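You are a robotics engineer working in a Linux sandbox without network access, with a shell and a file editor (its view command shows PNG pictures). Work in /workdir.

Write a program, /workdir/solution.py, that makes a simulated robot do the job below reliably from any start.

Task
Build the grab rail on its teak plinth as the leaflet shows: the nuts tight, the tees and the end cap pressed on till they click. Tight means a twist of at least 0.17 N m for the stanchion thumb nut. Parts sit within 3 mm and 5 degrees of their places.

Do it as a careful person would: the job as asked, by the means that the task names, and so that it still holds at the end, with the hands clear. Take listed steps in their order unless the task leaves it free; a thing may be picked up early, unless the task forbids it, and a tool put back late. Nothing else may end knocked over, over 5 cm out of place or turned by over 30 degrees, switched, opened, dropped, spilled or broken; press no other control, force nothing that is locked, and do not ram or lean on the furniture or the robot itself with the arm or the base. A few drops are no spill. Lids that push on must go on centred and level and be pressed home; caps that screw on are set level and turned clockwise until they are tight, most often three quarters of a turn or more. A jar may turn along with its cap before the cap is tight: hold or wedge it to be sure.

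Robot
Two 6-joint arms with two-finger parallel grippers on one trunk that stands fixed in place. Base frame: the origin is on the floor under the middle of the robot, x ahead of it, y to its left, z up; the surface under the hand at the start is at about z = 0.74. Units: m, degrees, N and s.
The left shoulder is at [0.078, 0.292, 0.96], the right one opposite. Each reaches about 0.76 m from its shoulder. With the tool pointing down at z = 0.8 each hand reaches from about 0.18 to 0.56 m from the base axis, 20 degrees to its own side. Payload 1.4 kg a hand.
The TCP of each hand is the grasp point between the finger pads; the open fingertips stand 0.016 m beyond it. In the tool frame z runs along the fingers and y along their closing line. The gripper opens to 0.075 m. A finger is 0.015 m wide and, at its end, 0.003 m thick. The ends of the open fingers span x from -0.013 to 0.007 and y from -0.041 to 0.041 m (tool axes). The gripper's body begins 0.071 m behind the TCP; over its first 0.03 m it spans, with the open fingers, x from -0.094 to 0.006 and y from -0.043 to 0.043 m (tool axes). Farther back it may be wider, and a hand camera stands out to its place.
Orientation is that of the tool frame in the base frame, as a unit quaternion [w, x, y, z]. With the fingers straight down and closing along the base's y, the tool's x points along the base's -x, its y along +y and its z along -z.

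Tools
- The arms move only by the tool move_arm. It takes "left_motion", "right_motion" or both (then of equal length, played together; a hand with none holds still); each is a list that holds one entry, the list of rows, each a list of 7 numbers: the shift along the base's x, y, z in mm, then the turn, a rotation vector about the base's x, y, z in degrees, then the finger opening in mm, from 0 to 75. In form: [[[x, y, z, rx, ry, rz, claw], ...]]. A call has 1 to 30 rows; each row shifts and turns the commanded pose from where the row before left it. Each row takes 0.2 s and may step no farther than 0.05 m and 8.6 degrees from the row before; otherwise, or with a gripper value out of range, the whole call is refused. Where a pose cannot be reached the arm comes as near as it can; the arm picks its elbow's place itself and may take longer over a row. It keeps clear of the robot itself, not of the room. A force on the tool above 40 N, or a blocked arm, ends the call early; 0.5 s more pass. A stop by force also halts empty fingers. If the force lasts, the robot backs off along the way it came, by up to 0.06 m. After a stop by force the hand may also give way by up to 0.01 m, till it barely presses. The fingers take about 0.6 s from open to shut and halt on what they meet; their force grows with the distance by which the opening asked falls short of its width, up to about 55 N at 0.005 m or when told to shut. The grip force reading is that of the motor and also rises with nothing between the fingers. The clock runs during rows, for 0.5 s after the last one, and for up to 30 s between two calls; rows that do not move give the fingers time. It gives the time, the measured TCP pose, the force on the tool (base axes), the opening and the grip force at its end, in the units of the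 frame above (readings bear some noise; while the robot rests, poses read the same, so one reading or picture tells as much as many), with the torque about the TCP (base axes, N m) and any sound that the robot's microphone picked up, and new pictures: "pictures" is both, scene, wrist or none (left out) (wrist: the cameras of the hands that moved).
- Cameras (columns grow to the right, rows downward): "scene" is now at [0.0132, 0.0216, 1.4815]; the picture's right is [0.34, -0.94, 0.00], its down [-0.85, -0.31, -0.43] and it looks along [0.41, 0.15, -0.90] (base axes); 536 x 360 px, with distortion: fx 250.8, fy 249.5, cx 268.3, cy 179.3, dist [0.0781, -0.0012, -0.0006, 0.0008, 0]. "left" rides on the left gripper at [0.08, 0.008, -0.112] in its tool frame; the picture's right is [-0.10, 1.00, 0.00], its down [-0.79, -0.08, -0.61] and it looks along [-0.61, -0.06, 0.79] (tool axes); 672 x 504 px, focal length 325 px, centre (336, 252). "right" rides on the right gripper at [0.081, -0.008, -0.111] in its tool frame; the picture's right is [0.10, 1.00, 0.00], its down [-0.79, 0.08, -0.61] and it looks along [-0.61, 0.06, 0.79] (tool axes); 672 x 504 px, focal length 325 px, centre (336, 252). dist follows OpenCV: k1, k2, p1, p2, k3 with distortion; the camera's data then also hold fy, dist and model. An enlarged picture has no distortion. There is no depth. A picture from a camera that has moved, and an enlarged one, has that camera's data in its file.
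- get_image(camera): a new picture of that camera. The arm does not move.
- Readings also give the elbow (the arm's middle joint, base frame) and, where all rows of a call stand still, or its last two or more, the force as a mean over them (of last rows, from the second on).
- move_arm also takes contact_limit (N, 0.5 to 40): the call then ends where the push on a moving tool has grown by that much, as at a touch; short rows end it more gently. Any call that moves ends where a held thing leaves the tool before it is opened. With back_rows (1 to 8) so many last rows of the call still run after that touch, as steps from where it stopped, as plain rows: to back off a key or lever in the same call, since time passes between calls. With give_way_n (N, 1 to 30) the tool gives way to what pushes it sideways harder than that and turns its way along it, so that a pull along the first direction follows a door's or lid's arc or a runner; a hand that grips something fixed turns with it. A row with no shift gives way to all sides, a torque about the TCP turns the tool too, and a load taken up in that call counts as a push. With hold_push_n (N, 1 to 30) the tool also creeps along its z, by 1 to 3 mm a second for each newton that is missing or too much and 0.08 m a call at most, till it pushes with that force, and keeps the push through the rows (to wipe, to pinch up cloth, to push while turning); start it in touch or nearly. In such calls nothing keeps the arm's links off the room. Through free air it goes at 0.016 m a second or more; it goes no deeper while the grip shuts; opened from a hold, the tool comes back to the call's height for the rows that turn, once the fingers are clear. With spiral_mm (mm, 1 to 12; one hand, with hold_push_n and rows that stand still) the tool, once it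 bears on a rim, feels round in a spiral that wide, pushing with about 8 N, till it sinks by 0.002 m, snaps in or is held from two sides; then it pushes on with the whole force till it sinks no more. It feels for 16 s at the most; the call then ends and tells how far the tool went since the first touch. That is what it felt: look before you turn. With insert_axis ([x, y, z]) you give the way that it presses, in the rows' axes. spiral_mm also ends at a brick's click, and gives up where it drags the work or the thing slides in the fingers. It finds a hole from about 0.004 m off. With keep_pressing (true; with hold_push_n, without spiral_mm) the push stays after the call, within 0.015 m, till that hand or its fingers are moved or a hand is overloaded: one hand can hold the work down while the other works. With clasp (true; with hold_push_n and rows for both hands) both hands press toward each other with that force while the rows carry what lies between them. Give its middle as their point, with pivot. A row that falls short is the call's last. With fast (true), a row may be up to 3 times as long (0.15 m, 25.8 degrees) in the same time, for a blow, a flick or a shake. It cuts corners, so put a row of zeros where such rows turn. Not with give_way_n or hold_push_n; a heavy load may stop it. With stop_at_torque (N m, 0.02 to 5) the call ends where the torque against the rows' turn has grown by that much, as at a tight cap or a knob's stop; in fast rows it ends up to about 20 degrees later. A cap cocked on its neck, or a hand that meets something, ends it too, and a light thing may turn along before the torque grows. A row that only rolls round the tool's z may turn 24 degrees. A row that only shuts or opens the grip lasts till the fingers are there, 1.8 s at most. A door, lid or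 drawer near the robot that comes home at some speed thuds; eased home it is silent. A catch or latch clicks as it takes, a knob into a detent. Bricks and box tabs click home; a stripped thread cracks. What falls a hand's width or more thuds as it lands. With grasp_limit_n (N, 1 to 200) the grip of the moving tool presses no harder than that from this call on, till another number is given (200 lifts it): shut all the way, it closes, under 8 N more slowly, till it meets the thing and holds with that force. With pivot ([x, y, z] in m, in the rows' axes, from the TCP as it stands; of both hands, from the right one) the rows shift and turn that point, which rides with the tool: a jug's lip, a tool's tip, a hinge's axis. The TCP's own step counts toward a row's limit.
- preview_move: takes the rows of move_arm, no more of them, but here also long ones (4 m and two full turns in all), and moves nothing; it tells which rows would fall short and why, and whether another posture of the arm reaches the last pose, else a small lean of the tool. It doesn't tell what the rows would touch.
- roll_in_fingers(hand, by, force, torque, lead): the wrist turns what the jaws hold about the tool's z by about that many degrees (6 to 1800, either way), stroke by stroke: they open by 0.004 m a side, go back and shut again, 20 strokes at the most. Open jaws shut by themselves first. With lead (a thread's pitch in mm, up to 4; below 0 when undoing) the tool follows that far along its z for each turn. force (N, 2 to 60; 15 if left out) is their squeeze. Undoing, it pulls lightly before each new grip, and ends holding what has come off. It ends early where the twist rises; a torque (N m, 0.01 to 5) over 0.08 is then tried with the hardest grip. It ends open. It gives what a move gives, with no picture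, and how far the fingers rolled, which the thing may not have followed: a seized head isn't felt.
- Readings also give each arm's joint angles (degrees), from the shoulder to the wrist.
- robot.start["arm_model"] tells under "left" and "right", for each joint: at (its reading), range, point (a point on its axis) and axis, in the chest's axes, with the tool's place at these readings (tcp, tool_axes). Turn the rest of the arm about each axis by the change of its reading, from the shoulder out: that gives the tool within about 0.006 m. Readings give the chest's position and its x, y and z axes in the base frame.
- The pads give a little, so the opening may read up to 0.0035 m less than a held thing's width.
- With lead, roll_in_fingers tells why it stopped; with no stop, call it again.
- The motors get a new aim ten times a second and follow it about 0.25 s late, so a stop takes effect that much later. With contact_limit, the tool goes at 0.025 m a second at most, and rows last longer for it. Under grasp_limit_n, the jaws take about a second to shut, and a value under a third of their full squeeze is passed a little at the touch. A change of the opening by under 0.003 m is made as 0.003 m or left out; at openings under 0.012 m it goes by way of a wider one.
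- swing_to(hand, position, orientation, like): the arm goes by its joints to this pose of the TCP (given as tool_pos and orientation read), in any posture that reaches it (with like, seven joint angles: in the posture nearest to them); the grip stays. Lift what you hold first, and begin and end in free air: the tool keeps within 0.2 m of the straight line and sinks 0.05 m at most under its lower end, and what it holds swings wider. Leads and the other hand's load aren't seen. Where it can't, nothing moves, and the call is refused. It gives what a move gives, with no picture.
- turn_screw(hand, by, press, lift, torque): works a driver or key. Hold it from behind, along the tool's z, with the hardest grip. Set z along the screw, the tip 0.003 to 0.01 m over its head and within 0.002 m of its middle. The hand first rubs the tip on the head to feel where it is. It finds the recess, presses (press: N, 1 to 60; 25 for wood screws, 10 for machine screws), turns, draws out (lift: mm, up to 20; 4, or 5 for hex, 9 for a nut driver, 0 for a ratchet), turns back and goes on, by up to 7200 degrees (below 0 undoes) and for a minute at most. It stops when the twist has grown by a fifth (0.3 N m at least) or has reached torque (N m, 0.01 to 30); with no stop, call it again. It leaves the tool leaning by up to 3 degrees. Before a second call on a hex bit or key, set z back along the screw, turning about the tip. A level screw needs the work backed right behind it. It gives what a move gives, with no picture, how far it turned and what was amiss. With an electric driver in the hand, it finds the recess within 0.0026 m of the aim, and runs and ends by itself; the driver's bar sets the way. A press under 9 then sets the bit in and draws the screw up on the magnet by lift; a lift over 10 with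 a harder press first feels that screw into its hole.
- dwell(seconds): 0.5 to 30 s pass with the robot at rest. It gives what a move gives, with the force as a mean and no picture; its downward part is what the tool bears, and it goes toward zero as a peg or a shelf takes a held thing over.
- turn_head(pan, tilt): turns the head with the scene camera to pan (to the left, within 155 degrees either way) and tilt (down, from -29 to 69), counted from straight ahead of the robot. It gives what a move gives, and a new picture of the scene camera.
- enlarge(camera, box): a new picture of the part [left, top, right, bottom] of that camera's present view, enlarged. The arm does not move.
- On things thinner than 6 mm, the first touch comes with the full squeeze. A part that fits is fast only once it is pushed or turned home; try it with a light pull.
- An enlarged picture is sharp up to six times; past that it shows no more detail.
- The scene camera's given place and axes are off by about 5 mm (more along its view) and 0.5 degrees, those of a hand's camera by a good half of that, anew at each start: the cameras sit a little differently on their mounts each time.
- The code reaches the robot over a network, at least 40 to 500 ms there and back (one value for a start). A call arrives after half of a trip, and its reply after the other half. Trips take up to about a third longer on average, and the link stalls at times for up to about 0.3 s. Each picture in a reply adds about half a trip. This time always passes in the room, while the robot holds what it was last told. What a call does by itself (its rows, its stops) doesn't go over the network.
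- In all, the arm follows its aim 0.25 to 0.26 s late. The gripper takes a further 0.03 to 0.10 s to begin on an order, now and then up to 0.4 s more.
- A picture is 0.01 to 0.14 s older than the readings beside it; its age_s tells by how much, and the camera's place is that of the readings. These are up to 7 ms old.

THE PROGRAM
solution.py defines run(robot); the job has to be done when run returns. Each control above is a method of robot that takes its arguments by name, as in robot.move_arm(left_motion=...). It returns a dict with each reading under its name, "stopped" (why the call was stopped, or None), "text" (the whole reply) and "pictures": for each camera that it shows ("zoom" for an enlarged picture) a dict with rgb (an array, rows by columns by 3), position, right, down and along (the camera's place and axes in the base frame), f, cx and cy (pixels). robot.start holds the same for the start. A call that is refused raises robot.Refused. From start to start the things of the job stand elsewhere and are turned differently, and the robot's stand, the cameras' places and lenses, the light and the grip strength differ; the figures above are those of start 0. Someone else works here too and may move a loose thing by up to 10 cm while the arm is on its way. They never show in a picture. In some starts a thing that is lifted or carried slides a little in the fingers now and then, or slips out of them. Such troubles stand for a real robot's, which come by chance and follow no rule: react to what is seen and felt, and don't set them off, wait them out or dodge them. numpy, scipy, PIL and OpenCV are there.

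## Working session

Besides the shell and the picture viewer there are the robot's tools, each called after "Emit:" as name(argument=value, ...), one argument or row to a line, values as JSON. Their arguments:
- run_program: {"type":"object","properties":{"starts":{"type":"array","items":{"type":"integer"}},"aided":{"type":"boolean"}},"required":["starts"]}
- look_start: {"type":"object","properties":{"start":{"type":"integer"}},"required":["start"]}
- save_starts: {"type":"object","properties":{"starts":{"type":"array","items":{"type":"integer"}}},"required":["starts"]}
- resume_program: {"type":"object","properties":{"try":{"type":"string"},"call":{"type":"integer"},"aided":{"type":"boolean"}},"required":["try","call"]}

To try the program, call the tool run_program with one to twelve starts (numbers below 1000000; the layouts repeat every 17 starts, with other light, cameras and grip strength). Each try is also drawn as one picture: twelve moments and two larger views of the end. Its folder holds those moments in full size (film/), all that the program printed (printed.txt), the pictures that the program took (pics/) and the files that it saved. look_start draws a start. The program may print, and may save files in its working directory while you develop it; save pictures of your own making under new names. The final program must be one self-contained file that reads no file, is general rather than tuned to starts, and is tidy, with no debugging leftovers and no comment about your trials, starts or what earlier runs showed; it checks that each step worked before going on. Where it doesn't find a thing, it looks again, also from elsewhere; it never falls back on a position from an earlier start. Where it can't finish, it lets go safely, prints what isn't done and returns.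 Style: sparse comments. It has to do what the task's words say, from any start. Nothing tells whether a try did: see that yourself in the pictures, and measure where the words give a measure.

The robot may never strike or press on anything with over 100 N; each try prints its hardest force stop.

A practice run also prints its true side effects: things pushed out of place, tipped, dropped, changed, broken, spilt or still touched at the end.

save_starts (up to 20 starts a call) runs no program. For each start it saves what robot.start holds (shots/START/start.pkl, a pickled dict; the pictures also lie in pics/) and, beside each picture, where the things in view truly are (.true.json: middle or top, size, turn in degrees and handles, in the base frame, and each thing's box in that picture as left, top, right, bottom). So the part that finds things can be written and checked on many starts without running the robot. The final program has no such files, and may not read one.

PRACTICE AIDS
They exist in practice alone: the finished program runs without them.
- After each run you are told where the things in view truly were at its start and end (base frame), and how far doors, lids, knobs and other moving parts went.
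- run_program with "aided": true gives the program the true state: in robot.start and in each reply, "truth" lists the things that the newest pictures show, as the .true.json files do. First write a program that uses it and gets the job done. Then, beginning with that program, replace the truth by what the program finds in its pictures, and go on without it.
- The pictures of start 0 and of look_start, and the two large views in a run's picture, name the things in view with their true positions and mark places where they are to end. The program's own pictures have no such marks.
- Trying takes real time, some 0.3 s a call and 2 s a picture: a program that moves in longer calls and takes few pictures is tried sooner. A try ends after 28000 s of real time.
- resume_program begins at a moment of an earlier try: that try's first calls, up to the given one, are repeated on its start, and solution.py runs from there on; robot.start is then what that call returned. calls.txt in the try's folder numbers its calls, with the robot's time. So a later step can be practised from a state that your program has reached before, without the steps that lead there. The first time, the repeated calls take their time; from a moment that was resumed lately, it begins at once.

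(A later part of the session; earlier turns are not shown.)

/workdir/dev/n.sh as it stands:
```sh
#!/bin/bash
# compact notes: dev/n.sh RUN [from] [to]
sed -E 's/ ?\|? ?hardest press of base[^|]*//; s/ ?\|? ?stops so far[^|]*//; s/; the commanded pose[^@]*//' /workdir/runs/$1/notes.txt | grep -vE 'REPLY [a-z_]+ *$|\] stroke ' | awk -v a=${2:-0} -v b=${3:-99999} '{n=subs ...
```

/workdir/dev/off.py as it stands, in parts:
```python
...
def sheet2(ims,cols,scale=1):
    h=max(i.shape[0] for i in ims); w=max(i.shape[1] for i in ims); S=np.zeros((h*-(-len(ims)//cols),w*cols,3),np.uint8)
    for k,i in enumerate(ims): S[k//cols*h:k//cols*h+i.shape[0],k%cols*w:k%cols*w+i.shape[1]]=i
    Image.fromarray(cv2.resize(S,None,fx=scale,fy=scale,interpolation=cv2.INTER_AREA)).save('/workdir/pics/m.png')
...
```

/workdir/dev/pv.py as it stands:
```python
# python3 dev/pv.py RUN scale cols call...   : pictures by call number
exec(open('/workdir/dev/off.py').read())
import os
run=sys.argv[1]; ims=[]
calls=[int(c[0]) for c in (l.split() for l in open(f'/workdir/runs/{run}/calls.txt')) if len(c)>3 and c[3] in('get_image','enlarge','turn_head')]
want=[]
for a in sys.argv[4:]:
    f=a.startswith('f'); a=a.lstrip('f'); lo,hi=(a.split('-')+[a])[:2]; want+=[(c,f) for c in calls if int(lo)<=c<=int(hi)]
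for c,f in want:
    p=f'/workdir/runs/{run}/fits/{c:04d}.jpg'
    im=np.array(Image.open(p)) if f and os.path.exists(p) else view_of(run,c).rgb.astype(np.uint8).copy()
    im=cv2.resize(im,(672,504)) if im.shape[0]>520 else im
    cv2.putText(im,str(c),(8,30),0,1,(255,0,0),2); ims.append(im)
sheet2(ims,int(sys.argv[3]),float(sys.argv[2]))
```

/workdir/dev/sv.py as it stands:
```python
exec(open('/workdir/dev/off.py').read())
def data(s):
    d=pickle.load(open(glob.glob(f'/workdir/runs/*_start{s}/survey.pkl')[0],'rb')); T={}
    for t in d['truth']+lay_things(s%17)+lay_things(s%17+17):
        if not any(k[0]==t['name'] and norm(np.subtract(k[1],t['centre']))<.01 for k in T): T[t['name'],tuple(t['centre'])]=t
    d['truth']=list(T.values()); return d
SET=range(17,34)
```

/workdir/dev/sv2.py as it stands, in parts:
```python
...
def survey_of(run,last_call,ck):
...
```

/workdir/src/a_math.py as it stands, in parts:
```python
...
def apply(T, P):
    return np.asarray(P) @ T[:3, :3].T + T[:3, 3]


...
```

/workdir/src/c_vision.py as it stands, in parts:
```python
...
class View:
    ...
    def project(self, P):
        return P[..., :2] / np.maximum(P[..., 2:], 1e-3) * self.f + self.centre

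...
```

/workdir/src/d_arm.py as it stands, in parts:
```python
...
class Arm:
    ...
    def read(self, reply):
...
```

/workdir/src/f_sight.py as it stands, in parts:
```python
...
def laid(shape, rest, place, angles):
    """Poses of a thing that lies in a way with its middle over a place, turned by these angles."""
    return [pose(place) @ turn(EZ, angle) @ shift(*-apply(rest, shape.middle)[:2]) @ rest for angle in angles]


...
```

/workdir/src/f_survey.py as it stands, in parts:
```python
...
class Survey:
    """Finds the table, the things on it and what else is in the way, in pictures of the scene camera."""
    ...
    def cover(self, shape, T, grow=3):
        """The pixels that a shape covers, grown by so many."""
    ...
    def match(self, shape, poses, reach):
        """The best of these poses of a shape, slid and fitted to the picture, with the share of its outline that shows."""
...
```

```bash
cd /workdir && cat runs/071_start213/moves.txt | cut -c1-200; dev/n.sh 071_start213
```

```text
141 l [0.1, -55.2, 0.0, 137.7, 8.5, 90.2, -0.1] [0.3375, 0.3002, 1.1542] [0.8, -0.5, 0.4] 0.0315 ROWS 18 
142 r [40.9, -3.5, 0.0, 130.2, 56.8, 90.6, -27.6] [0.2128, -0.1968, 0.888] [-1.0, -1.4, 0.2] 0.051 ROWS 18 
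144 r [40.7, 4.7, 0.0, 137.6, 41.2, 90.0, -29.5] [0.2156, -0.1948, 0.8286] [0.3, -0.8, 2.2] 0.0371 ROWS 12 
146 r [40.6, 11.6, 0.0, 141.2, 30.0, 90.2, -28.8] [0.2164, -0.1942, 0.79] [1.4, 0.2, 2.0] 0.0371 ROWS 9 
147 r [40.7, 11.6, 0.0, 141.3, 30.0, 90.2, -28.8] [0.2165, -0.194, 0.79] [0.2, -0.2, 3.1] 0.0214 ROWS 1 
148 r [40.7, 7.9, 0.0, 139.7, 35.5, 90.2, -28.8] [0.2157, -0.1946, 0.8093] [0.1, -0.2, -4.0] 0.0214 ROWS 2 
149 r [50.7, 34.0, 0.0, 90.7, 59.1, 89.2, -26.4] [0.2937, -0.042, 0.851] [-4.4, -6.3, -3.7] 0.0213 ROWS 8 
151 r [51.8, 44.9, 0.0, 76.1, 70.4, 92.6, -19.8] [0.3001, -0.0317, 0.8454] [0.9, 0.4, -0.2] 0.0213 ROWS 9 
153 r [51.9, 44.9, 0.0, 76.1, 71.1, 93.2, -19.7] [0.2989, -0.0345, 0.8467] [0.0, -1.4, -0.2] 0.0213 ROWS 8 
155 r [52.0, 44.9, 0.0, 75.7, 71.6, 93.3, -19.6] [0.2991, -0.0339, 0.849] [0.1, -0.7, -1.2] 0.0213 ROWS 8 
157 r [52.0, 44.9, 0.0, 75.8, 71.5, 93.2, -20.2] [0.2991, -0.0344, 0.8485] [0.0, -0.2, -0.4] 0.0213 ROWS 8 
159 r [51.9, 45.1, 0.0, 76.3, 70.5, 93.4, -19.6] [0.3001, -0.0338, 0.8445] [3.2, 5.1, 5.2] 0.0213 ROWS 6 
161 r [51.9, 46.0, 0.0, 76.9, 69.8, 93.7, -19.9] [0.2993, -0.0364, 0.8369] [-1.5, -2.2, -1.8] 0.0213 ROWS 28 
163 r [51.7, 46.5, 0.0, 77.4, 68.5, 93.5, -20.0] [0.3004, -0.0357, 0.8304] [-0.4, 1.5, 2.7] 0.0213 ROWS 4 
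164 r [51.7, 46.5, 0.0, 77.4, 68.6, 93.5, -20.0] [0.3004, -0.0357, 0.8305] [-1.0, -0.4, -0.1] 0.0313 ROWS 1 
165 r [52.1, 45.7, 0.0, 70.3, 77.2, 93.3, -19.8] [0.3006, -0.0303, 0.8678] [1.6, -0.6, -2.7] 0.0313 ROWS 4 
[146 262s] pick stanchion [ 0.1 -0.3 -0.6] [1.4 0.2 2. ] [ 40.6  11.6 141.2  30.   90.2 -28.8]
[152 270s] line_up 0 [ 0.8  5.3 15.   0.8  5.  15. ] [-1.   0.   0.2]
[154 272s] line_up 1 [-0.4  1.4 15.8 -0.4  1.  15.9] [-0.   0.1  0.2]
[156 275s] line_up 2 [-0.3  2.1 18.1 -0.3  1.7 18.3] [0.  0.1 0.2]
[158 278s] line_up 3 [-0.4  0.9 18.1 -0.4  1.7 18.1] [ 0.1 -0.  -0.4]
[160 280s] ENTRY stanchion 15 13.9 [3.2 5.1 5.2]
[162 287s] WIGGLE 5.7 [-1.5 -2.2 -1.8]
[166 291s] LEFT stanchion [ 0.1  0.1 -0.3  0.2 -0.1  0.1]
[166 291s] CHECKPOINT 6 166
[166 291s] END [('teak plinth', [0.297, 0.071, 0.763], -92.0), ('stanchion pad', [0.3, 0.17, 0.767], -92.0), ('rail stanchion', [0.301, 0.17, 0.804], -92.0), ('stanchion pad', [0.294, -0.029, 0.767], 
```

```bash
cd /workdir && W=330 dev/n.sh 068_start209 556 690; python3 dev/pv.py 068_start209 0.5 4 f560-600 620-660
```

```text
[558 1103s] CHECKPOINT 11 558
[566 1122s] pick tee [ 0.2  1.1 -0.1] [-0.2 -1.   1.5] [ 24.6  60.6  64.9  55.9  91.2 -81.8]
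[579 1149s] pick tee [-0.9  0.2  0.6] [ 0.3 -0.2  1.4] [ 18.2  49.8  86.   42.2  62.2 -83. ]
[591 1176s] pick tee [ 0.3 -1.4  0.2] [-0.6  0.1  1.8] [ 27.6  41.1  96.   40.5 100.6  63.8]
[595 1182s] TROUBLE set_tee Missing the plinth is not where it was @ set_tee>enter>_m>measure 
[605 1190s] survey [('plinth', 418, 145, 766), ('leaflet', 770, 117, 872), ('tube', 542, 203, 763), ('grip', 600, 198, 769), ('rest', 572, 196, 756), ('cap', 627, -4, 753)] [269.2 497.6]
[608 1207s] REPLY move_arm stopped in row 9 (right hand): the force on the tool changed by as much as was asked@ 
[619 1216s] survey [('plinth', 418, 145, 766), ('leaflet', 770, 117, 872), ('tube', 542, 203, 763), ('grip', 600, 198, 769), ('rest', 572, 196, 755), ('tee', 336, -119, 765), ('cap', 627, -4, 753)] [269.2 497.6]
[622 1228s] ADOPT tee False
[629 1245s] pick tee [ 0.6 -0.9  0.4] [ 1.3 -0.2  1. ] [ 56.9  67.2  45.2  69.8  80.1 -82.1]
[632 1250s] REPLY move_arm heard: thud | stopped in row 6 (left hand): the held thing left the tool@ 
[632 1250s] TROUBLE set_tee Stopped stopped in row 6 (left hand): the held thing left the tool@ set_tee>bring>travel>follow>play 
[645 1262s] survey [('plinth', 418, 145, 766), ('leaflet', 770, 117, 872), ('tube', 542, 203, 763), ('grip', 600, 198, 769), ('rest', 572, 196, 756), ('tee', 306, -49, 755), ('cap', 627, -4, 753)] [269.2 497.6]
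[648 1275s] ADOPT tee False
[655 1294s] pick tee [ 0.  -0.7 -0.3] [-1.2  0.3  1.6] [ 66.8  61.1  69.3  60.9 108.8 -65.3]
[658 1299s] REPLY move_arm heard: thud | stopped in row 5 (left hand): the held thing left the tool@ 
[658 1299s] TROUBLE set_tee Stopped stopped in row 5 (left hand): the held thing left the tool@ set_tee>bring>fetch>put_down>travel>follow>play 
[671 1310s] survey [('plinth', 418, 145, 766), ('leaflet', 770, 117, 872), ('tube', 542, 203, 763), ('grip', 600, 198, 769), ('rest', 572, 196, 755), ('cap', 627, -4, 753)] [268.2 497.6]
[680 1327s] survey [('plinth', 419, 144, 766), ('leaflet', 771, 116, 872), ('tube', 541, 202, 763), ('grip', 601, 197, 769), ('rest', 572, 195, 756), ('cap', 628, -5, 753)] [269.2 496.5]
[684 1344s] ADOPT tee False
[684 1344s] TROUBLE set_tee Missing no tee is to be seen @ set_tee>bring 
```

View /workdir/pics/m.png

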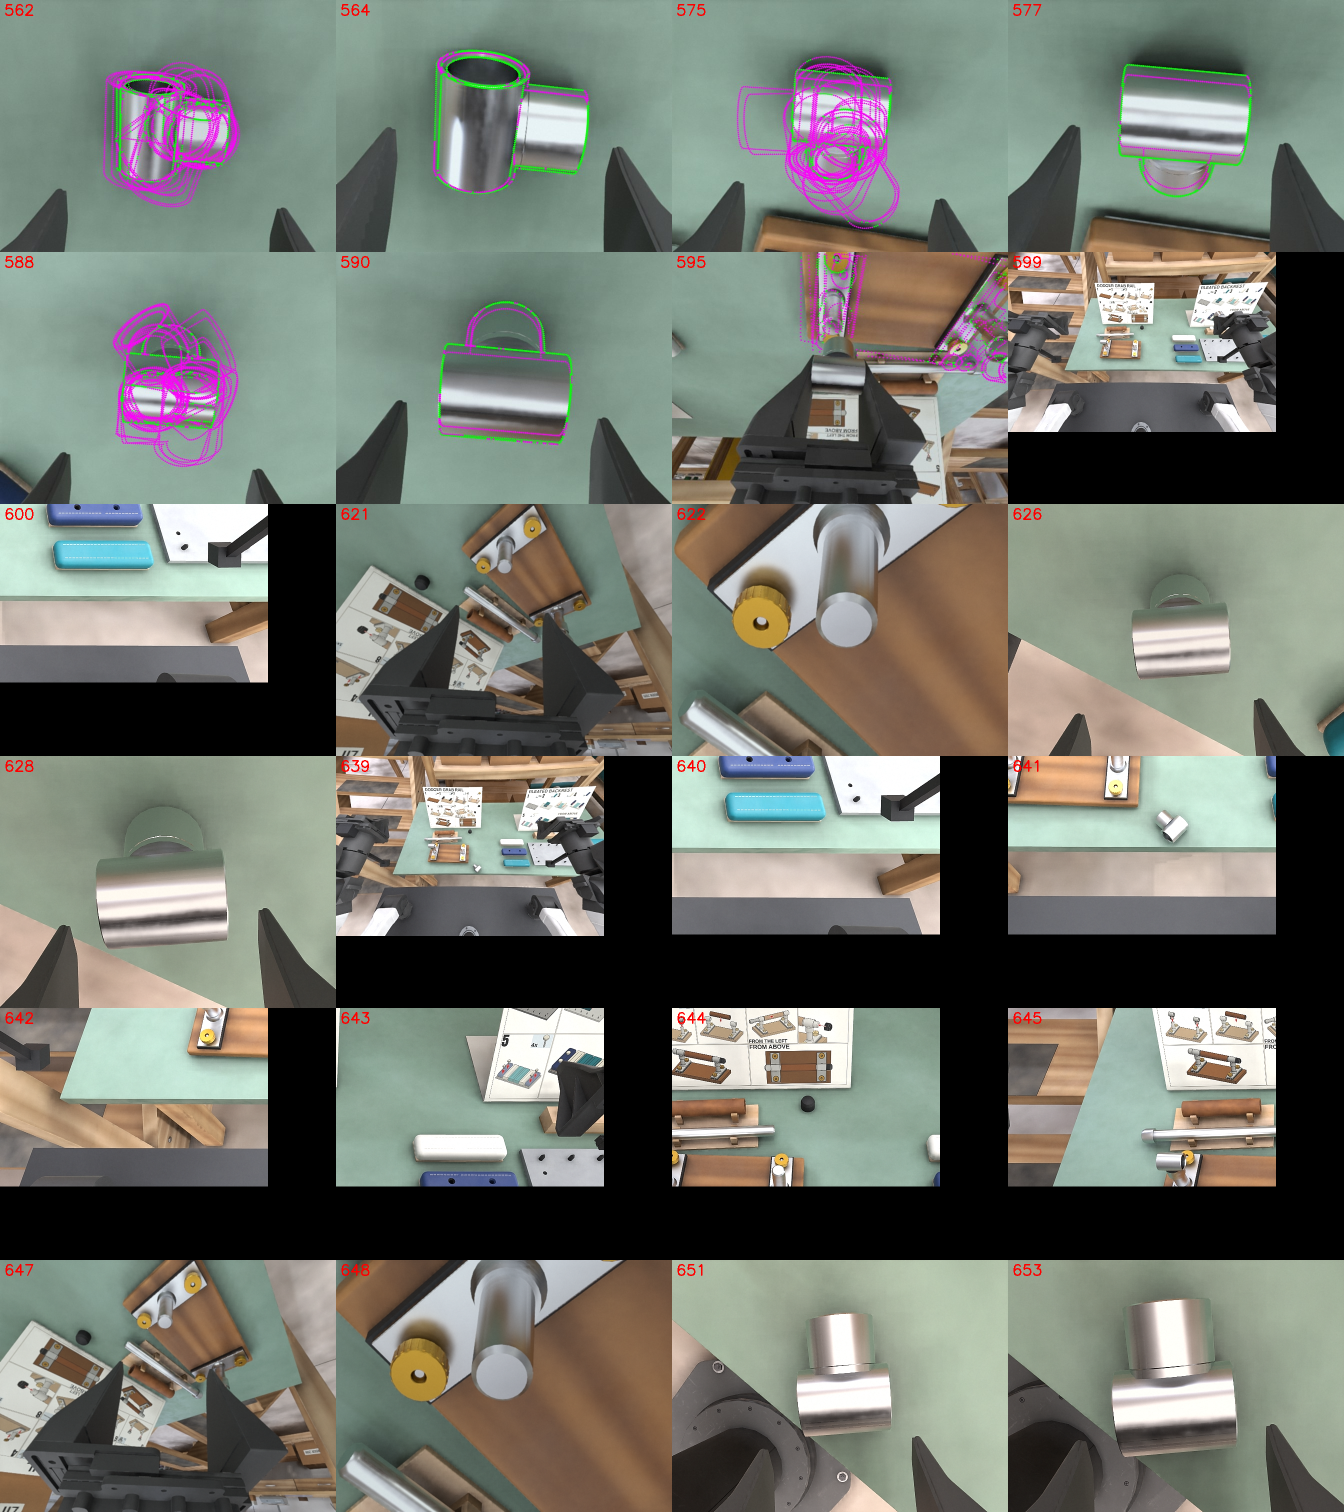

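```bash
cd /workdir && W=330 dev/n.sh 068_start206 120 184; python3 dev/pv.py 068_start206 0.8 3 139-146
```

```text
[122 211s] LEFT pad [ 0.2  0.4 -1.3  0.  -0.1  0.3]
[122 211s] CHECKPOINT 4 122
[129 227s] pick stanchion [-0.1  1.   0.2] [ 0.4 -1.   2.2] [-28.4  23.8 123.5  34.3  91.9 -16.6]
[132 230s] REPLY move_arm stopped in row 4 (left hand): the held thing left the tool@ 
[132 230s] TROUBLE lay Stopped stopped in row 4 (left hand): the held thing left the tool@ lay>bring>travel>follow>play 
[145 240s] survey [('plinth', 300, 109, 765), ('leaflet', 629, 178, 872), ('tube', 398, 117, 763), ('grip', 456, 110, 769), ('rest', 428, 108, 756), ('stanchion', 298, -170, 773), ('nut', 509, -122, 747), ('nut', 422, 397, 747), ('nut', 422, -62, 747), ('nut', 451, 344, 747), ('tee', 465, -211, 755), ('tee', 400, 466, 755), ('ca
[154 260s] survey [('plinth', 300, 109, 765), ('leaflet', 624, 183, 872), ('tube', 398, 117, 763), ('grip', 457, 110, 769), ('rest', 429, 109, 755), ('stanchion', 299, -170, 773), ('nut', 509, -122, 747), ('nut', 452, 344, 747), ('nut', 422, 397, 747), ('nut', 423, -62, 747), ('tee', 465, -211, 755), ('tee', 401, 466, 755), ('ca
[157 280s] ADOPT stanchion False
[164 291s] pick stanchion [-2.4 -0.9  0.4] [-4.7  9.5  0.1] [63.7 64.2 48.4 53.4 91.8  6.1]
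[165 293s] pick again [-0.3 -0.  -0.1] [-0.8  1.6  0.4]
[171 301s] line_up 0 [-4.1  2.1 15.5 -4.1  1.6 16.6] [-0.2 -0.7 -0.3]
[173 303s] line_up 1 [-1.8 -0.2 18.7 -1.7 -0.3 19.5] [-0.3 -0.5 -0. ]
[175 306s] line_up 2 [-0.5  0.  18.3 -0.5 -0.2 18.4] [-0.  -0.1 -0.1]
[177 308s] ENTRY stanchion 15 6.6 [0.5 0.9 0.2]
[181 311s] LEFT stanchion [ 0.2 -0.7 -0.2 -0.5  0.   0. ]
[181 311s] CHECKPOINT 5 181
[181 311s] TROUBLE lay Missing no stanchion is to be seen @ lay>bring 
```

View /workdir/pics/m.png

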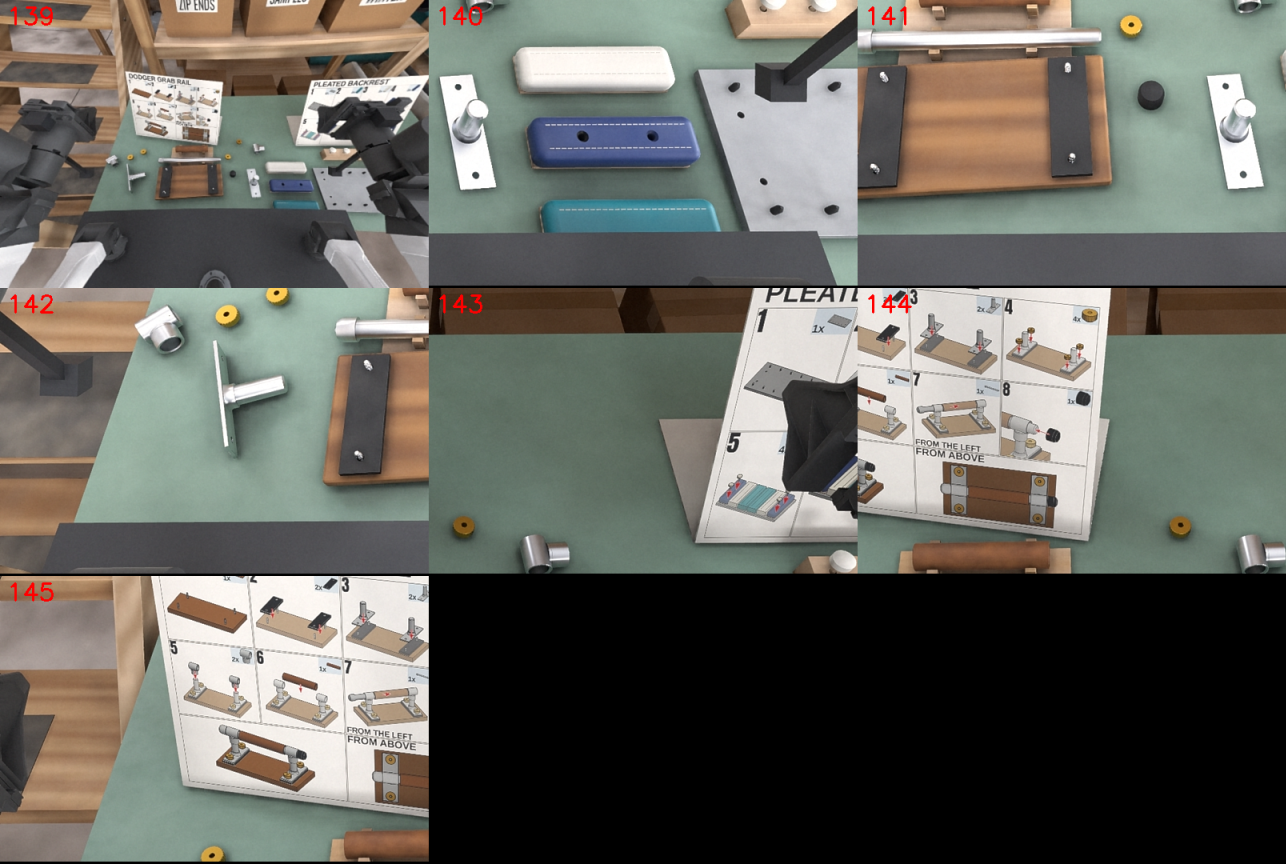

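```bash
cd /workdir && cat dev/sv2.py dev/t_survey.py; grep -n '^\[145 ' runs/068_start206/all.txt | grep -v ' fit ' | cut -c1-250; grep -n '^\[145 ' runs/068_start206/all.txt | grep 'fit stanch' | cut -c1-150
```

```text
exec(open('/workdir/dev/off.py').read())
def survey_of(run,last_call,ck):
    h=load(ck); 
    for t in h.world.things: t.kind=KINDS[t.name]; t.shape=t.kind.shape
    for a in h.arms: a.q=PARK.copy(); a.load=None; a.claw=75
    whole=view_of(run,last_call-6); views=[view_of(run,c) for c in range(last_call-5,last_call+1)]
    s=Survey.__new__(Survey)
    try: s.__init__(whole,views,h.world)
    except Failed as e: print('FAILED',e)
    return h,s
if __name__=='__main__':
    h,s=survey_of(sys.argv[1],int(sys.argv[2]),sys.argv[3])
    top=s.top.rgb.clip(0,255).astype(np.uint8)
    m=np.zeros_like(top); m[s.colour['warm']]=(200,90,0); m[s.colour['gold']]=(255,255,0); m[s.colour['wood']&~s.colour['warm']]=(120,60,60); m[s.colour['table']]=(0,120,0); m[s.colour['grey']]=(150,150,150); m[~s.open]//=2
    print([(t.name,(t.middle/MM).round()) for t in s.things])
    sheet([top,m],2)
exec(open('/workdir/dev/sv.py').read())
LOGS=[]; import os
def note(*a): LOGS.append(a[1:])
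ims=[]
for s in [int(x) for x in sys.argv[1:]] or SET:
    d=data(s); h=Hands(Dummy(d['start'])); LOGS.clear()
    for a,q in zip(h.arms,d['q']): a.q=q
    t0=time.time(); S=Survey(View(d['scene']),[View(t) for t in d['tiles']],h.world); o=f'{s} {time.time()-t0:.0f}s corner {(S.corner*1e3).round()} '
    n=0; os.makedirs('/workdir/worlds',exist_ok=True); pickle.dump(([(t.name,t.pose) for t in S.things],S.corner,[c.points for c in S.clutter]),open(f'/workdir/worlds/{s%17}.pkl','wb'))
    for t in d['truth']:
        if t['name'] in NAMES:
            c=[x for x in S.things if x.name==NAMES[t['name']]]; n+=1
            if not c: o+=' NO '+t['name']; continue
            x=min(c,key=lambda x:norm(x.middle-t['centre'])); e=(x.middle-t['centre'])/MM; T=truth_pose(t)
            per=resting(x.kind,x.pose)[1]; ang=wrap(heading(x.pose[:3,1])-heading(T[:3,1]),per) if per else 0
            if norm(e[:2])>4 or abs(e[2])>3 or abs(ang)>4: o+=f' {x.name} {e.round()} {ang:.0f}'
    print(o,'n',len(S.things),n,'clutter',len(S.clutter)); print('    ',' '.join(f'{n[:3]}:'+','.join('%.2f'%v for v in l[:2]) for n,l in LOGS))
    im=S.top.rgb.clip(0,255).astype(np.uint8).copy()
    for sh,T,col in [(x.shape,x.pose,(255,0,255)) for x in S.things]+[(c,FLAT,(255,255,0)) for c in S.clutter]:
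        cv2.drawContours(im,cv2.findContours(S.cover(sh,T,0).astype(np.uint8),0,1)[0],-1,col,2)
    ims.append(np.rot90(im))
sheet(ims,5,scale=.3)
473:[145 240s]    part plinth [0.6074393756767821]
495:[145 240s]    part tube [np.float64(0.48), np.float64(0.36), np.float64(0.09), np.float64(0.03), np.float64(0.02), np.float64(0.02)]
496:[145 240s]    part head [np.float64(0.37161037291603527), np.float64(0.11692800741086061)]
500:[145 240s]    part grip [np.float64(0.72)]
528:[145 240s]    part stanchion [np.float64(0.84), np.float64(0.17), np.float64(0.1), np.float64(0.09), np.float64(0.08), np.float64(0.07), np.float64(0.05), np.float64(0.05)]
553:[145 240s]    part stanchion [np.float64(0.21), np.float64(0.18), np.float64(0.15), np.float64(0.1), np.float64(0.09), np.float64(0.08), np.float64(0.07), np.float64(0.07)]
558:[145 240s]    part nut [np.float64(0.8), np.float64(0.71), np.float64(0.7), np.float64(0.7)]
622:[145 240s]    part tee [np.float64(0.7), np.float64(0.58), np.float64(0.39), np.float64(0.25), np.float64(0.21), np.float64(0.2), np.float64(0.16), np.float64(0.13), np.float64(0.13), np.float64(0.12), np.float64(0.12), np.float64(0.11), np.float
633:[145 240s]    part cap [np.float64(0.74), np.float64(0.73), np.float64(0.64), np.float64(0.12), np.float64(0.07), np.float64(0.07)]
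634:[145 240s] survey [('plinth', 300, 109, 765), ('leaflet', 629, 178, 872), ('tube', 398, 117, 763), ('grip', 456, 110, 769), ('rest', 428, 108, 756), ('stanchion', 298, -170, 773), ('nut', 509, -122, 747), ('nut', 422, 397, 747), ('nut', 422, -62,
504:[145 240s]    fit stanchion share 0.55 n 50 [0.9 0.8 0.2] [0. 0. 1.]
505:[145 240s]    fit stanchion share 0.37 n 53 [-0.5  1.5 -0.6] [ 0.  -0.  -0.9]
506:[145 240s]    fit stanchion share 0.53 n 49 [ 0.8 -0.1  0.6] [ 0.  0. -2.]
507:[145 240s]    fit stanchion share 0.24 n 42 [-0.4 -1.3  0.7] [-0.   0.   0.8]
508:[145 240s]    fit stanchion share 0.27 n 46 [-2.1 -1.2 -0.1] [-0.   0.  -1.1]
509:[145 240s]    fit stanchion share 0.23 n 40 [-0.7 -1.7  0.9] [-0.  -0.  -1.8]
510:[145 240s]    fit stanchion share 0.32 n 27 [-0.4 -0.5 -0.1] [ 0.  0. -2.]
511:[145 240s]    fit stanchion share 0.21 n 18 [-0.6  0.7 -0.6] [-0.   0.   0.3]
512:[145 240s]    fit stanchion share 0.34 n 29 [ 0.  -1.2  0.7] [0.  0.  1.3]
513:[145 240s]    fit stanchion share 0.84 n 141 [ 0.6 -0.7 -1.1] [-0.  -0.   0.9]
514:[145 240s]    fit stanchion share 0.84 n 141 [ 1.5 -0.7 -1. ] [-0.  -0.  -2.1]
515:[145 240s]    fit stanchion share 0.84 n 142 [ 1.6  0.3 -1.1] [-0. -0.  4.]
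516:[145 240s]    fit stanchion share 0.13 n 18 [0.1 0.  0.4] [-0.  -0.   0.7]
517:[145 240s]    fit stanchion share 0.19 n 32 [1.3 2.1 0.2] [-0.  -0.   3.7]
518:[145 240s]    fit stanchion share 0.21 n 20 [-2.2 -2.2 -0.7] [ 0.   0.  -1.8]
519:[145 240s]    fit stanchion share 0.30 n 51 [ 0.6 -0.  -0.2] [-0.  -0.  -0.2]
520:[145 240s]    fit stanchion share 0.25 n 43 [-0.2  0.7 -1. ] [-0.   0.  -2.8]
521:[145 240s]    fit stanchion share 0.26 n 45 [-0.1  0.6 -0.3] [-0.   0.   1.4]
522:[145 240s]    fit stanchion share 0.31 n 21 [ 0.1 -0.9 -0.4] [-0.   0.  -1.1]
523:[145 240s]    fit stanchion share 0.31 n 21 [ 0.1 -0.9 -0.4] [-0. -0.  2.]
524:[145 240s]    fit stanchion share 0.19 n 24 [0.6 0.5 0.5] [-0. -0.  0.]
525:[145 240s]    fit stanchion share 0.23 n 39 [ 0.2 -0.4 -1. ] [-0.  -0.  -0.7]
526:[145 240s]    fit stanchion share 0.26 n 43 [-0.  -0.3  0.2] [ 0.  -0.   0.5]
527:[145 240s]    fit stanchion share 0.23 n 39 [ 0.4 -0.2 -0.3] [ 0.  -0.   0.5]
529:[145 240s]    fit stanchion share 0.35 n 50 [-1.2  0.6 -1. ] [ 0.  -0.   0.9]
530:[145 240s]    fit stanchion share 0.38 n 54 [-0.6  1.9 -0.5] [ 0.  -0.  -0.9]
531:[145 240s]    fit stanchion share 0.53 n 49 [ 0.8 -0.1  0.6] [ 0.  0. -2.]
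532:[145 240s]    fit stanchion share 0.26 n 44 [-1.  -1.8  0.1] [ 0.  -0.  -2.2]
533:[145 240s]    fit stanchion share 0.23 n 40 [-0.7 -1.1  0.7] [-0.  -0.  -1.9]
534:[145 240s]    fit stanchion share 0.27 n 46 [-2.1 -1.2 -0.1] [-0.   0.  -1.1]
535:[145 240s]    fit stanchion share 0.46 n 21 [0.3 0.9 0.7] [-0.  0. -1.]
536:[145 240s]    fit stanchion share 0.46 n 21 [0.1 0.9 0.6] [-0.  -0.   2.1]
537:[145 240s]    fit stanchion share 0.25 n 17 [ 1.4 -0.9  0.3] [ 0.   0.  -1.4]
538:[145 240s]    fit stanchion share 0.35 n 26 [-1.1  0.  -0.3] [ 0.  -0.   0.6]
539:[145 240s]    fit stanchion share 0.31 n 27 [0.8 1.  0.8] [ 0.  -0.   1.9]
540:[145 240s]    fit stanchion share 0.34 n 27 [1.4 0.9 1.2] [ 0.  -0.  -2.5]
541:[145 240s]    fit stanchion share 0.23 n 39 [ 0.9 -1.4 -0.5] [0.  0.  2.9]
542:[145 240s]    fit stanchion share 0.19 n 23 [ 0.1 -0.4 -0.3] [-0.  -0.   0.2]
543:[145 240s]    fit stanchion share 0.27 n 46 [-0.9 -1.1 -1.3] [-0.   0.   0.9]
544:[145 240s]    fit stanchion share 0.24 n 40 [ 0.2 -0.4 -0.5] [ 0.  -0.   0.4]
545:[145 240s]    fit stanchion share 0.24 n 40 [ 0.3  0.  -1. ] [-0. -0. -1.]
546:[145 240s]    fit stanchion share 0.29 n 43 [-0.6 -0.4 -1.4] [-0.  -0.   2.1]
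547:[145 240s]    fit stanchion share 0.14 n 20 [0.8 1.9 0. ] [ 0.  -0.   2.1]
548:[145 240s]    fit stanchion share 0.19 n 32 [1.3 2.1 0.2] [-0.  -0.   3.7]
549:[145 240s]    fit stanchion share 0.21 n 19 [-0.2  0.5 -0.3] [ 0.  -0.   2.1]
550:[145 240s]    fit stanchion share 0.29 n 50 [ 0.6 -0.1 -0.2] [-0.  -0.  -0.3]
551:[145 240s]    fit stanchion share 0.27 n 46 [-0.1  0.9 -1.1] [-0.  -0.  -2.9]
552:[145 240s]    fit stanchion share 0.26 n 45 [-0.2  0.6 -0.3] [-0.   0.   1.4]
```

```bash
cd /workdir && cat > dev/x2.py <<'EOF'
exec(open('/workdir/dev/sv2.py').read().split("if __name__")[0])
np.set_printoptions(precision=2,suppress=True,linewidth=200)
LOG=[]
_m=Survey.match
def m(s,shape,poses,reach):
    r=_m(s,shape,poses,reach); LOG.append((shape,r,apply(poses[0],shape.middle),reach)); return r
Survey.match=m
_load=load
def load(p):
    h=_load(p); h.world.upset=True; return h
h,s=survey_of('068_start206',145,'068_start206/ck_4.pkl')
top=s.top.rgb.clip(0,255).astype(np.uint8).copy()
m=np.zeros_like(top); m[s.colour['warm']]=(200,90,0); m[s.colour['gold']]=(255,255,0); m[s.colour['table']]=(0,120,0); m[s.colour['grey']]=(150,150,150); m[~s.open]//=2
for shape,(share,T),p,reach in LOG:
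    if shape is STANCHION:
        print('%.2f'%share,apply(T,shape.middle)/MM,T[:3,2],p/MM,reach/MM)
c=np.array([.324,.339,.755]); uv=s.top.project(apply(inv(s.top.pose),c)).astype(int)
sl=np.s_[uv[1]-110:uv[1]+110,uv[0]-110:uv[0]+110]
ims=[top[sl],m[sl]]
rest=KINDS['stanchion'].rests[0][0]
share,T=s.match(STANCHION,laid(STANCHION,rest,(.324,.339,TABLE),np.arange(0,360,3)),25*MM); print(share,apply(T,STANCHION.middle)/MM,T[:3,2])
t=top.copy(); cv2.drawContours(t,cv2.findContours(s.cover(STANCHION,T,0).astype(np.uint8),0,1)[0],-1,(255,0,255),1); ims.append(t[sl])
sheet2([cv2.resize(i,None,fx=2,fy=2) for i in ims],3)
EOF
python3 dev/x2.py
```

```text
0.55 [ 315.92 -302.85  754.99] [ 0.99  0.   -0.13] [ 363.92 -318.54  754.99] 54.84934567843312
0.27 [ 298.51 -319.87  773.  ] [0. 0. 1.] [ 355.6  -310.72  773.  ] 54.84934567843312
0.34 [ 318.08 -202.21  754.99] [ 0.    0.99 -0.13] [ 293.78 -167.81  754.99] 34.065014866675206
0.84 [ 298.32 -170.13  773.  ] [-0.  0.  1.] [ 287.18 -163.7   773.  ] 34.065014866675206
0.21 [ 462.77 -209.24  754.99] [ 0.07 -0.99 -0.13] [ 467.41 -209.27  754.99] 34.065014866675206
0.30 [ 437.03 -216.08  773.  ] [-0.  0.  1.] [ 456.55 -204.14  773.  ] 34.065014866675206
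0.28 [383.54 502.85 754.99] [-0.01  0.99 -0.13] [403.68 470.1  754.99] 34.065014866675206
0.29 [405.45 449.22 773.  ] [ 0. -0.  1.] [394.39 458.56 773.  ] 34.065014866675206
0.53 [ 315.95 -306.87  754.99] [ 0.99  0.01 -0.13] [ 363.93 -318.55  754.99] 55.363272724458504
0.27 [ 298.51 -319.87  773.  ] [0. 0. 1.] [ 355.61 -310.73  773.  ] 55.363272724458504
0.44 [309.56 535.6  754.99] [-0.01  0.99 -0.13] [308.16 500.07 754.99] 34.065014866675206
0.31 [312.17 519.7  773.  ] [-0. -0.  1.] [301.21 487.8  773.  ] 34.065014866675206
0.29 [389.27 469.71 754.99] [-0.15 -0.98 -0.13] [401.97 468.52 754.99] 34.065014866675206
0.27 [405.39 449.14 773.  ] [ 0. -0.  1.] [392.71 457.02 773.  ] 34.065014866675206
0.21 [ 469.08 -233.71  754.99] [ 0.09 -0.99 -0.13] [ 466.45 -209.29  754.99] 34.065014866675206
0.29 [ 437.03 -216.15  773.  ] [-0.  0.  1.] [ 455.62 -204.16  773.  ] 34.065014866675206
0.7331118762664411 [324.04 339.68 754.99] [ 0.34 -0.93 -0.13]
```

View /workdir/pics/m.png

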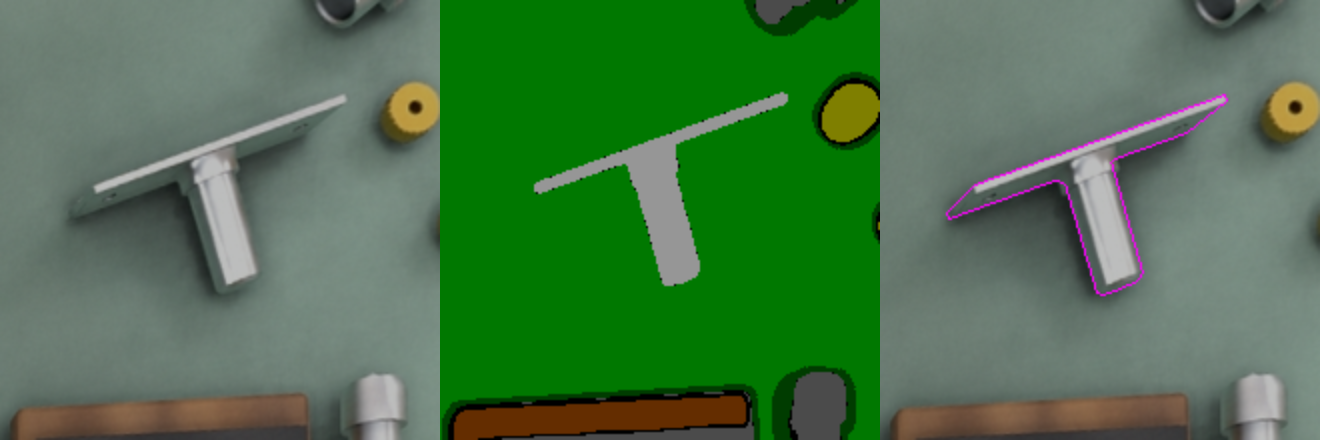

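```bash
cd /workdir && W=200 dev/n.sh 068_start215 836 985; grep -h "END" runs/068_start{215,208,211,202}/notes.txt | cut -c1-900
```

```text
[838 1480s] line_up 1 [ -0.8 -20.8  -1.1] [-0.  -0.3 -0.1]
[841 1483s] line_up 2 [ -0.9 -21.6   0.3] [-0.2 -0.3  0.2]
[843 1485s] ENTRY cap 17 8.3 [-1.9 -0.9  2.4]
[845 1488s] press 0.25 [(array([-1.4, -8.8, -1.2]), array([-2.6,  1.7,  2.1,  0.2, -0. ,  0.6])), (array([-1.8,  6.4, -2.1]), array([-0.4, -1.8, -1.8,  1.1, -0.1, -0.4]))] 
[846 1490s] press 0.38 [(array([ -1. , -13.4,  -3.6]), array([-3. ,  2.3,  2.7,  0.1, -0.1,  0.7])), (array([-2.3, 10.9, -3.1]), array([ 0. , -2.2, -1.4,  1. , -0.2, -0.6]))] 
[847 1492s] press 0.50 [(array([  0.7, -15.8,  -2. ]), array([-3.3,  3.3,  3.1, -0. , -0.1,  0.9])), (array([ 0. , 15.7, -2.4]), array([ 0. , -3. , -1. ,  0.8, -0.2, -0.7]))] 
[848 1494s] REPLY move_arm heard: snap @ 
[848 1494s] press 0.62 [(array([  0.9, -19.6,  -3.9]), array([-3.4,  4.3,  3.5, -0.1, -0.2,  1. ])), (array([ 1.8, 21.3, -3.5]), array([-0. , -3.7, -0.7,  0.6, -0.2, -0.6]))] heard: snap
[851 1498s] CHECKPOINT 14 851
[854 1503s] grip ends [-79.8  72. ] 0.36 0.02
[861 1519s] nudge [0.1 0.8 0.5] [-1.3 -4.   0.4]
[862 1520s] nudge [-0.2  0.1  0.1] [-1.9 -3.3  0.8]
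[867 1528s] grip ends [-76.   75.5] 0.36 0.02
[873 1539s] grip ends [-74.   77.5] 0.36 0.02
[873 1539s] RESULT 1.75 [  -0.  -122.5  111.7]
[873 1539s] TROUBLE finish Failed the grip has slid off the middle @ finish 
[882 1543s] survey [('plinth', 286, 121, 766), ('leaflet', 639, 160, 872)] [117.8 507.8]
[884 1550s] grip ends [-74.   77.5] 0.36 0.02
[884 1550s] retake [-0. 11.  8.] [ 0.  0. -1.] [-0. -1. -0.] 120.0
[892 1565s] shove 116 119.4 [-0.2  3.3 -2.   0.5  0.   0.1] [1.  3.9 2. ] [-0.1  0.   1.4]
[893 1567s] shove 106 117.6 [-0.  11.2 -1.8  3.1  0.1  0.2] [-2.2  5.6 -1.1] [1.1 0.8 2.6]
[894 1568s] shove 116 121.7 [ 0.7  5.4 -1.6  1.8  0.1  0.3] [-0.5 -2.1  0.1] [-0.2 -0.4  1.3]
[901 1582s] nudge [-0.1 -0.9  0.1] [ 0.6  2.7 -0.8]
[902 1583s] nudge [-0.3 -0.8 -0.2] [3.1 4.3 1.2]
[903 1584s] nudge [-0.1 -1.  -0.2] [-0.1  1.   0. ]
[904 1586s] nudge [-0.7  0.1  0.1] [0.3 2.1 0.3]
[909 1594s] grip ends [-78.2  73.5] 0.36 0.02
[916 1609s] nudge [-0.7  0.7  0.3] [-2.  -3.6  0. ]
[917 1611s] nudge [-0.5  0.   0.7] [-1.8 -3.4  0.7]
[922 1619s] grip ends [-75.2  76. ] 0.36 0.02
[928 1629s] grip ends [-72.5  79.5] 0.36 0.02
[928 1629s] RESULT 3.5 [  -0.1 -120.6  112.5]
[928 1629s] TROUBLE finish Failed the grip has slid off the middle @ finish 
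[937 1633s] survey [('plinth', 286, 121, 766), ('leaflet', 639, 160, 872)] [117.8 507.8]
[939 1640s] grip ends [-72.5  79.2] 0.36 0.03
[939 1640s] retake [-0. 11.  8.] [ 0.  0. -1.] [-0. -1. -0.] 120.0
[947 1656s] shove 116 119.8 [-0.4  3.7 -1.8  0.4  0.   0.4] [-0.5  3.2  0.1] [0.  1.  0.5]
[948 1658s] shove 106 117.2 [-0.4 10.8 -2.   2.9  0.1  0.6] [-2.1  5.8 -0.1] [0.9 0.1 1. ]
[949 1659s] shove 116 121.6 [ 1.   5.4 -1.6  1.8  0.   0.2] [-0.1 -0.2  0.1] [0.4 0.4 2.5]
[956 1674s] nudge [-0.5  1.   0.5] [3.  4.7 0.1]
[961 1682s] grip ends [-80.   71.5] 0.36 0.02
[968 1699s] nudge [-0.4  0.4  0.6] [-1.9 -4.1  0. ]
[973 1707s] grip ends [-75.   76.2] 0.36 0.02
[979 1717s] grip ends [-73.5  78.2] 0.36 0.03
[979 1717s] RESULT 2.375 [   0.2 -122.7  112.2]
[979 1717s] TROUBLE finish Failed the grip has slid off the middle @ finish 
[1083 1896s] END [('teak plinth', [0.286, 0.116, 0.763], -88.0), ('stanchion pad', [0.282, 0.216, 0.767], -89.0), ('rail stanchion', [0.282, 0.215, 0.804], -88.0), ('stanchion pad', [0.289, 0.016, 0.767], -88.0), ('rail stanchion', [0.289, 0.015, 0.804], 92.0), ('leather grip', [0.285, 0.117, 0.85], -178.0), ('grab rail tube', [0.285, 0.119, 0.851], -178.0), ('tee fitting', [0.282, 0.215, 0.842], 92.0), ('tee fitting', [0.288, 0.015, 0.842], -88.0), ('stanchion thumb nut', [0.332, 0.218, 0.782], -70.0), ('stanchion thumb nut', [0.232, 0.214, 0.782], 69.0), ('stanchion thumb nut', [0.339, 0.018, 0.782], -156.0), ('stanchion thumb nut', [0.239, 0.014, 0.782], -56.0), ('rail end cap', [0.29, -0.02, 0.852], 1.0)]
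[1076 1994s] END [('teak plinth', [0.297, 0.112, 0.763], -88.0), ('stanchion pad', [0.292, 0.211, 0.767], -88.0), ('rail stanchion', [0.292, 0.211, 0.804], -88.0), ('stanchion pad', [0.301, 0.012, 0.767], -87.0), ('rail stanchion', [0.3, 0.012, 0.804], -87.0), ('leather grip', [0.296, 0.113, 0.85], -178.0), ('grab rail tube', [0.296, 0.115, 0.851], -178.0), ('tee fitting', [0.292, 0.211, 0.842], 92.0), ('tee fitting', [0.3, 0.012, 0.842], 92.0), ('stanchion thumb nut', [0.243, 0.209, 0.782], 147.0), ('stanchion thumb nut', [0.342, 0.214, 0.782], -126.0), ('stanchion thumb nut', [0.251, 0.01, 0.782], 148.0), ('stanchion thumb nut', [0.351, 0.014, 0.782], -14.0), ('rail end cap', [0.302, -0.024, 0.851], -178.0)]
[849 1538s] END [('teak plinth', [0.428, 0.026, 0.763], -97.0), ('stanchion pad', [0.44, 0.125, 0.767], -97.0), ('rail stanchion', [0.44, 0.125, 0.804], 83.0), ('stanchion pad', [0.416, -0.072, 0.767], -97.0), ('rail stanchion', [0.415, -0.072, 0.804], -97.0), ('leather grip', [0.427, 0.027, 0.85], 173.0), ('grab rail tube', [0.427, 0.029, 0.851], 173.0), ('tee fitting', [0.44, 0.125, 0.842], 83.0), ('tee fitting', [0.415, -0.072, 0.842], 83.0), ('stanchion thumb nut', [0.39, 0.132, 0.782], -89.0), ('stanchion thumb nut', [0.49, 0.119, 0.782], 36.0), ('stanchion thumb nut', [0.366, -0.067, 0.782], -163.0), ('rail end cap', [0.41, -0.109, 0.851], 173.0)]
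[756 1525s] END [('teak plinth', [0.409, 0.135, 0.763], 94.0), ('stanchion pad', [0.402, 0.235, 0.767], -85.0), ('rail stanchion', [0.401, 0.234, 0.804], -86.0), ('stanchion pad', [0.416, 0.035, 0.767], -86.0), ('rail stanchion', [0.416, 0.035, 0.804], -86.0), ('leather grip', [0.408, 0.136, 0.85], 4.0), ('grab rail tube', [0.408, 0.138, 0.851], -176.0), ('tee fitting', [0.401, 0.234, 0.842], 95.0), ('tee fitting', [0.416, 0.035, 0.842], 94.0), ('stanchion thumb nut', [0.351, 0.231, 0.782], -122.0), ('stanchion thumb nut', [0.451, 0.239, 0.782], 156.0), ('stanchion thumb nut', [0.466, 0.039, 0.782], -70.0), ('stanchion thumb nut', [0.367, 0.032, 0.782], 29.0), ('rail end cap', [0.418, -0.001, 0.851], -176.0)]
```

```bash
cd /workdir && grep -h '^\[59[0-5] ' runs/068_start209/all.txt | cut -c1-200; grep -h '^\[1\(4[4-9]\|5[01]\) ' runs/068_start209/all.txt | cut -c1-200;  python3 dev/pv.py 068_start209 1 2 595 f595 f149 f151
```

```text
[590 1174s]    fit tee share 0.66 n 189 [ 0.5  0.2 -0.5] [-0.1  0.1  0.2]
[590 1174s]    fit tee share 0.67 n 189 [ 0.6 -0.8 -0.6] [-0.1  0.1 -3.8]
[590 1174s]    fit tee share 0.67 n 190 [-0.5  0.2 -0.5] [-0.   0.1  0.2]
[590 1174s]    fit share 0.42 n 117 [-0.9  0.5 -0.5] [-0.1 -0.1  0.2]
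[590 1174s]    fit share 0.42 n 116 [ 0.1  0.5 -0.5] [-0.1 -0.   4.2]
[590 1174s]    fit share 0.38 n 106 [-0.3  0.2  0.8] [-0.   0.   0.9]
[590 1174s]    ways tee [0.67]
[591 1176s] pick tee [ 0.3 -1.4  0.2] [-0.6  0.1  1.8] [ 27.6  41.1  96.   40.5 100.6  63.8]
[595 1182s]    fit plinth share 0.12 n 71 [-1.5 -2.2  2.8] [0.3 0.  0.4]
[595 1182s]    fit plinth share 0.21 n 148 [-2.1  0.3 -2.1] [-0.2 -0.4 -0. ]
[595 1182s] TROUBLE set_tee Missing the plinth is not where it was @ set_tee>enter>_m>measure 
[147 252s]    fit plinth share 0.92 n 321 [-0.7  1.4 -0.4] [ 0.1 -0.2  0.1]
[148 252s]    fit nut share 0.90 n 89 [-0.6  0.   0.3] [-0.3 -0.5  0.1]
[148 252s]    TRUTH left nut rel [-0.9  0.8 -1.1] plinth [11.3 -1.   2.2] yaw -2
[149 256s]    run 1 [-1.7  0.6 -1.1] [  3.  -0. -21.   8.  -7.  -2.]
[150 256s]    fit plinth share 0.92 n 347 [-0.5  0.5 -0.3] [ 0.  -0.1 -0.1]
[151 256s]    fit nut share 0.00 n 0 [0. 0. 0.] [0. 0. 0.]
[151 256s]    fit nut share 0.00 n 0 [0. 0. 0.] [0. 0. 0.]
[151 256s]    fit nut share 0.00 n 0 [0. 0. 0.] [0. 0. 0.]
[151 256s]    fit nut share 0.00 n 0 [0. 0. 0.] [0. 0. 0.]
[151 256s]    fit nut share 0.00 n 0 [0. 0. 0.] [0. 0. 0.]
[151 256s]    fit nut share 0.00 n 0 [0. 0. 0.] [0. 0. 0.]
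[151 256s]    fit nut share 0.13 n 2 [1.1 0.8 0.5] [-0.   0.1  0. ]
[151 256s]    fit nut share 0.11 n 2 [1.4 0.5 0.7] [-0.   0.1 -0. ]
[151 256s]    fit nut share 0.22 n 5 [1.5 0.5 0.7] [-0.   0.1  0. ]
[151 256s]    fit nut share 0.28 n 7 [1.5 0.6 0.7] [-0.   0.1 -0. ]
[151 256s] TROUBLE fasten Missing the nut is not in the fingers as it should be @ fasten>set_nut>enter>line_up>_m>measure 
```

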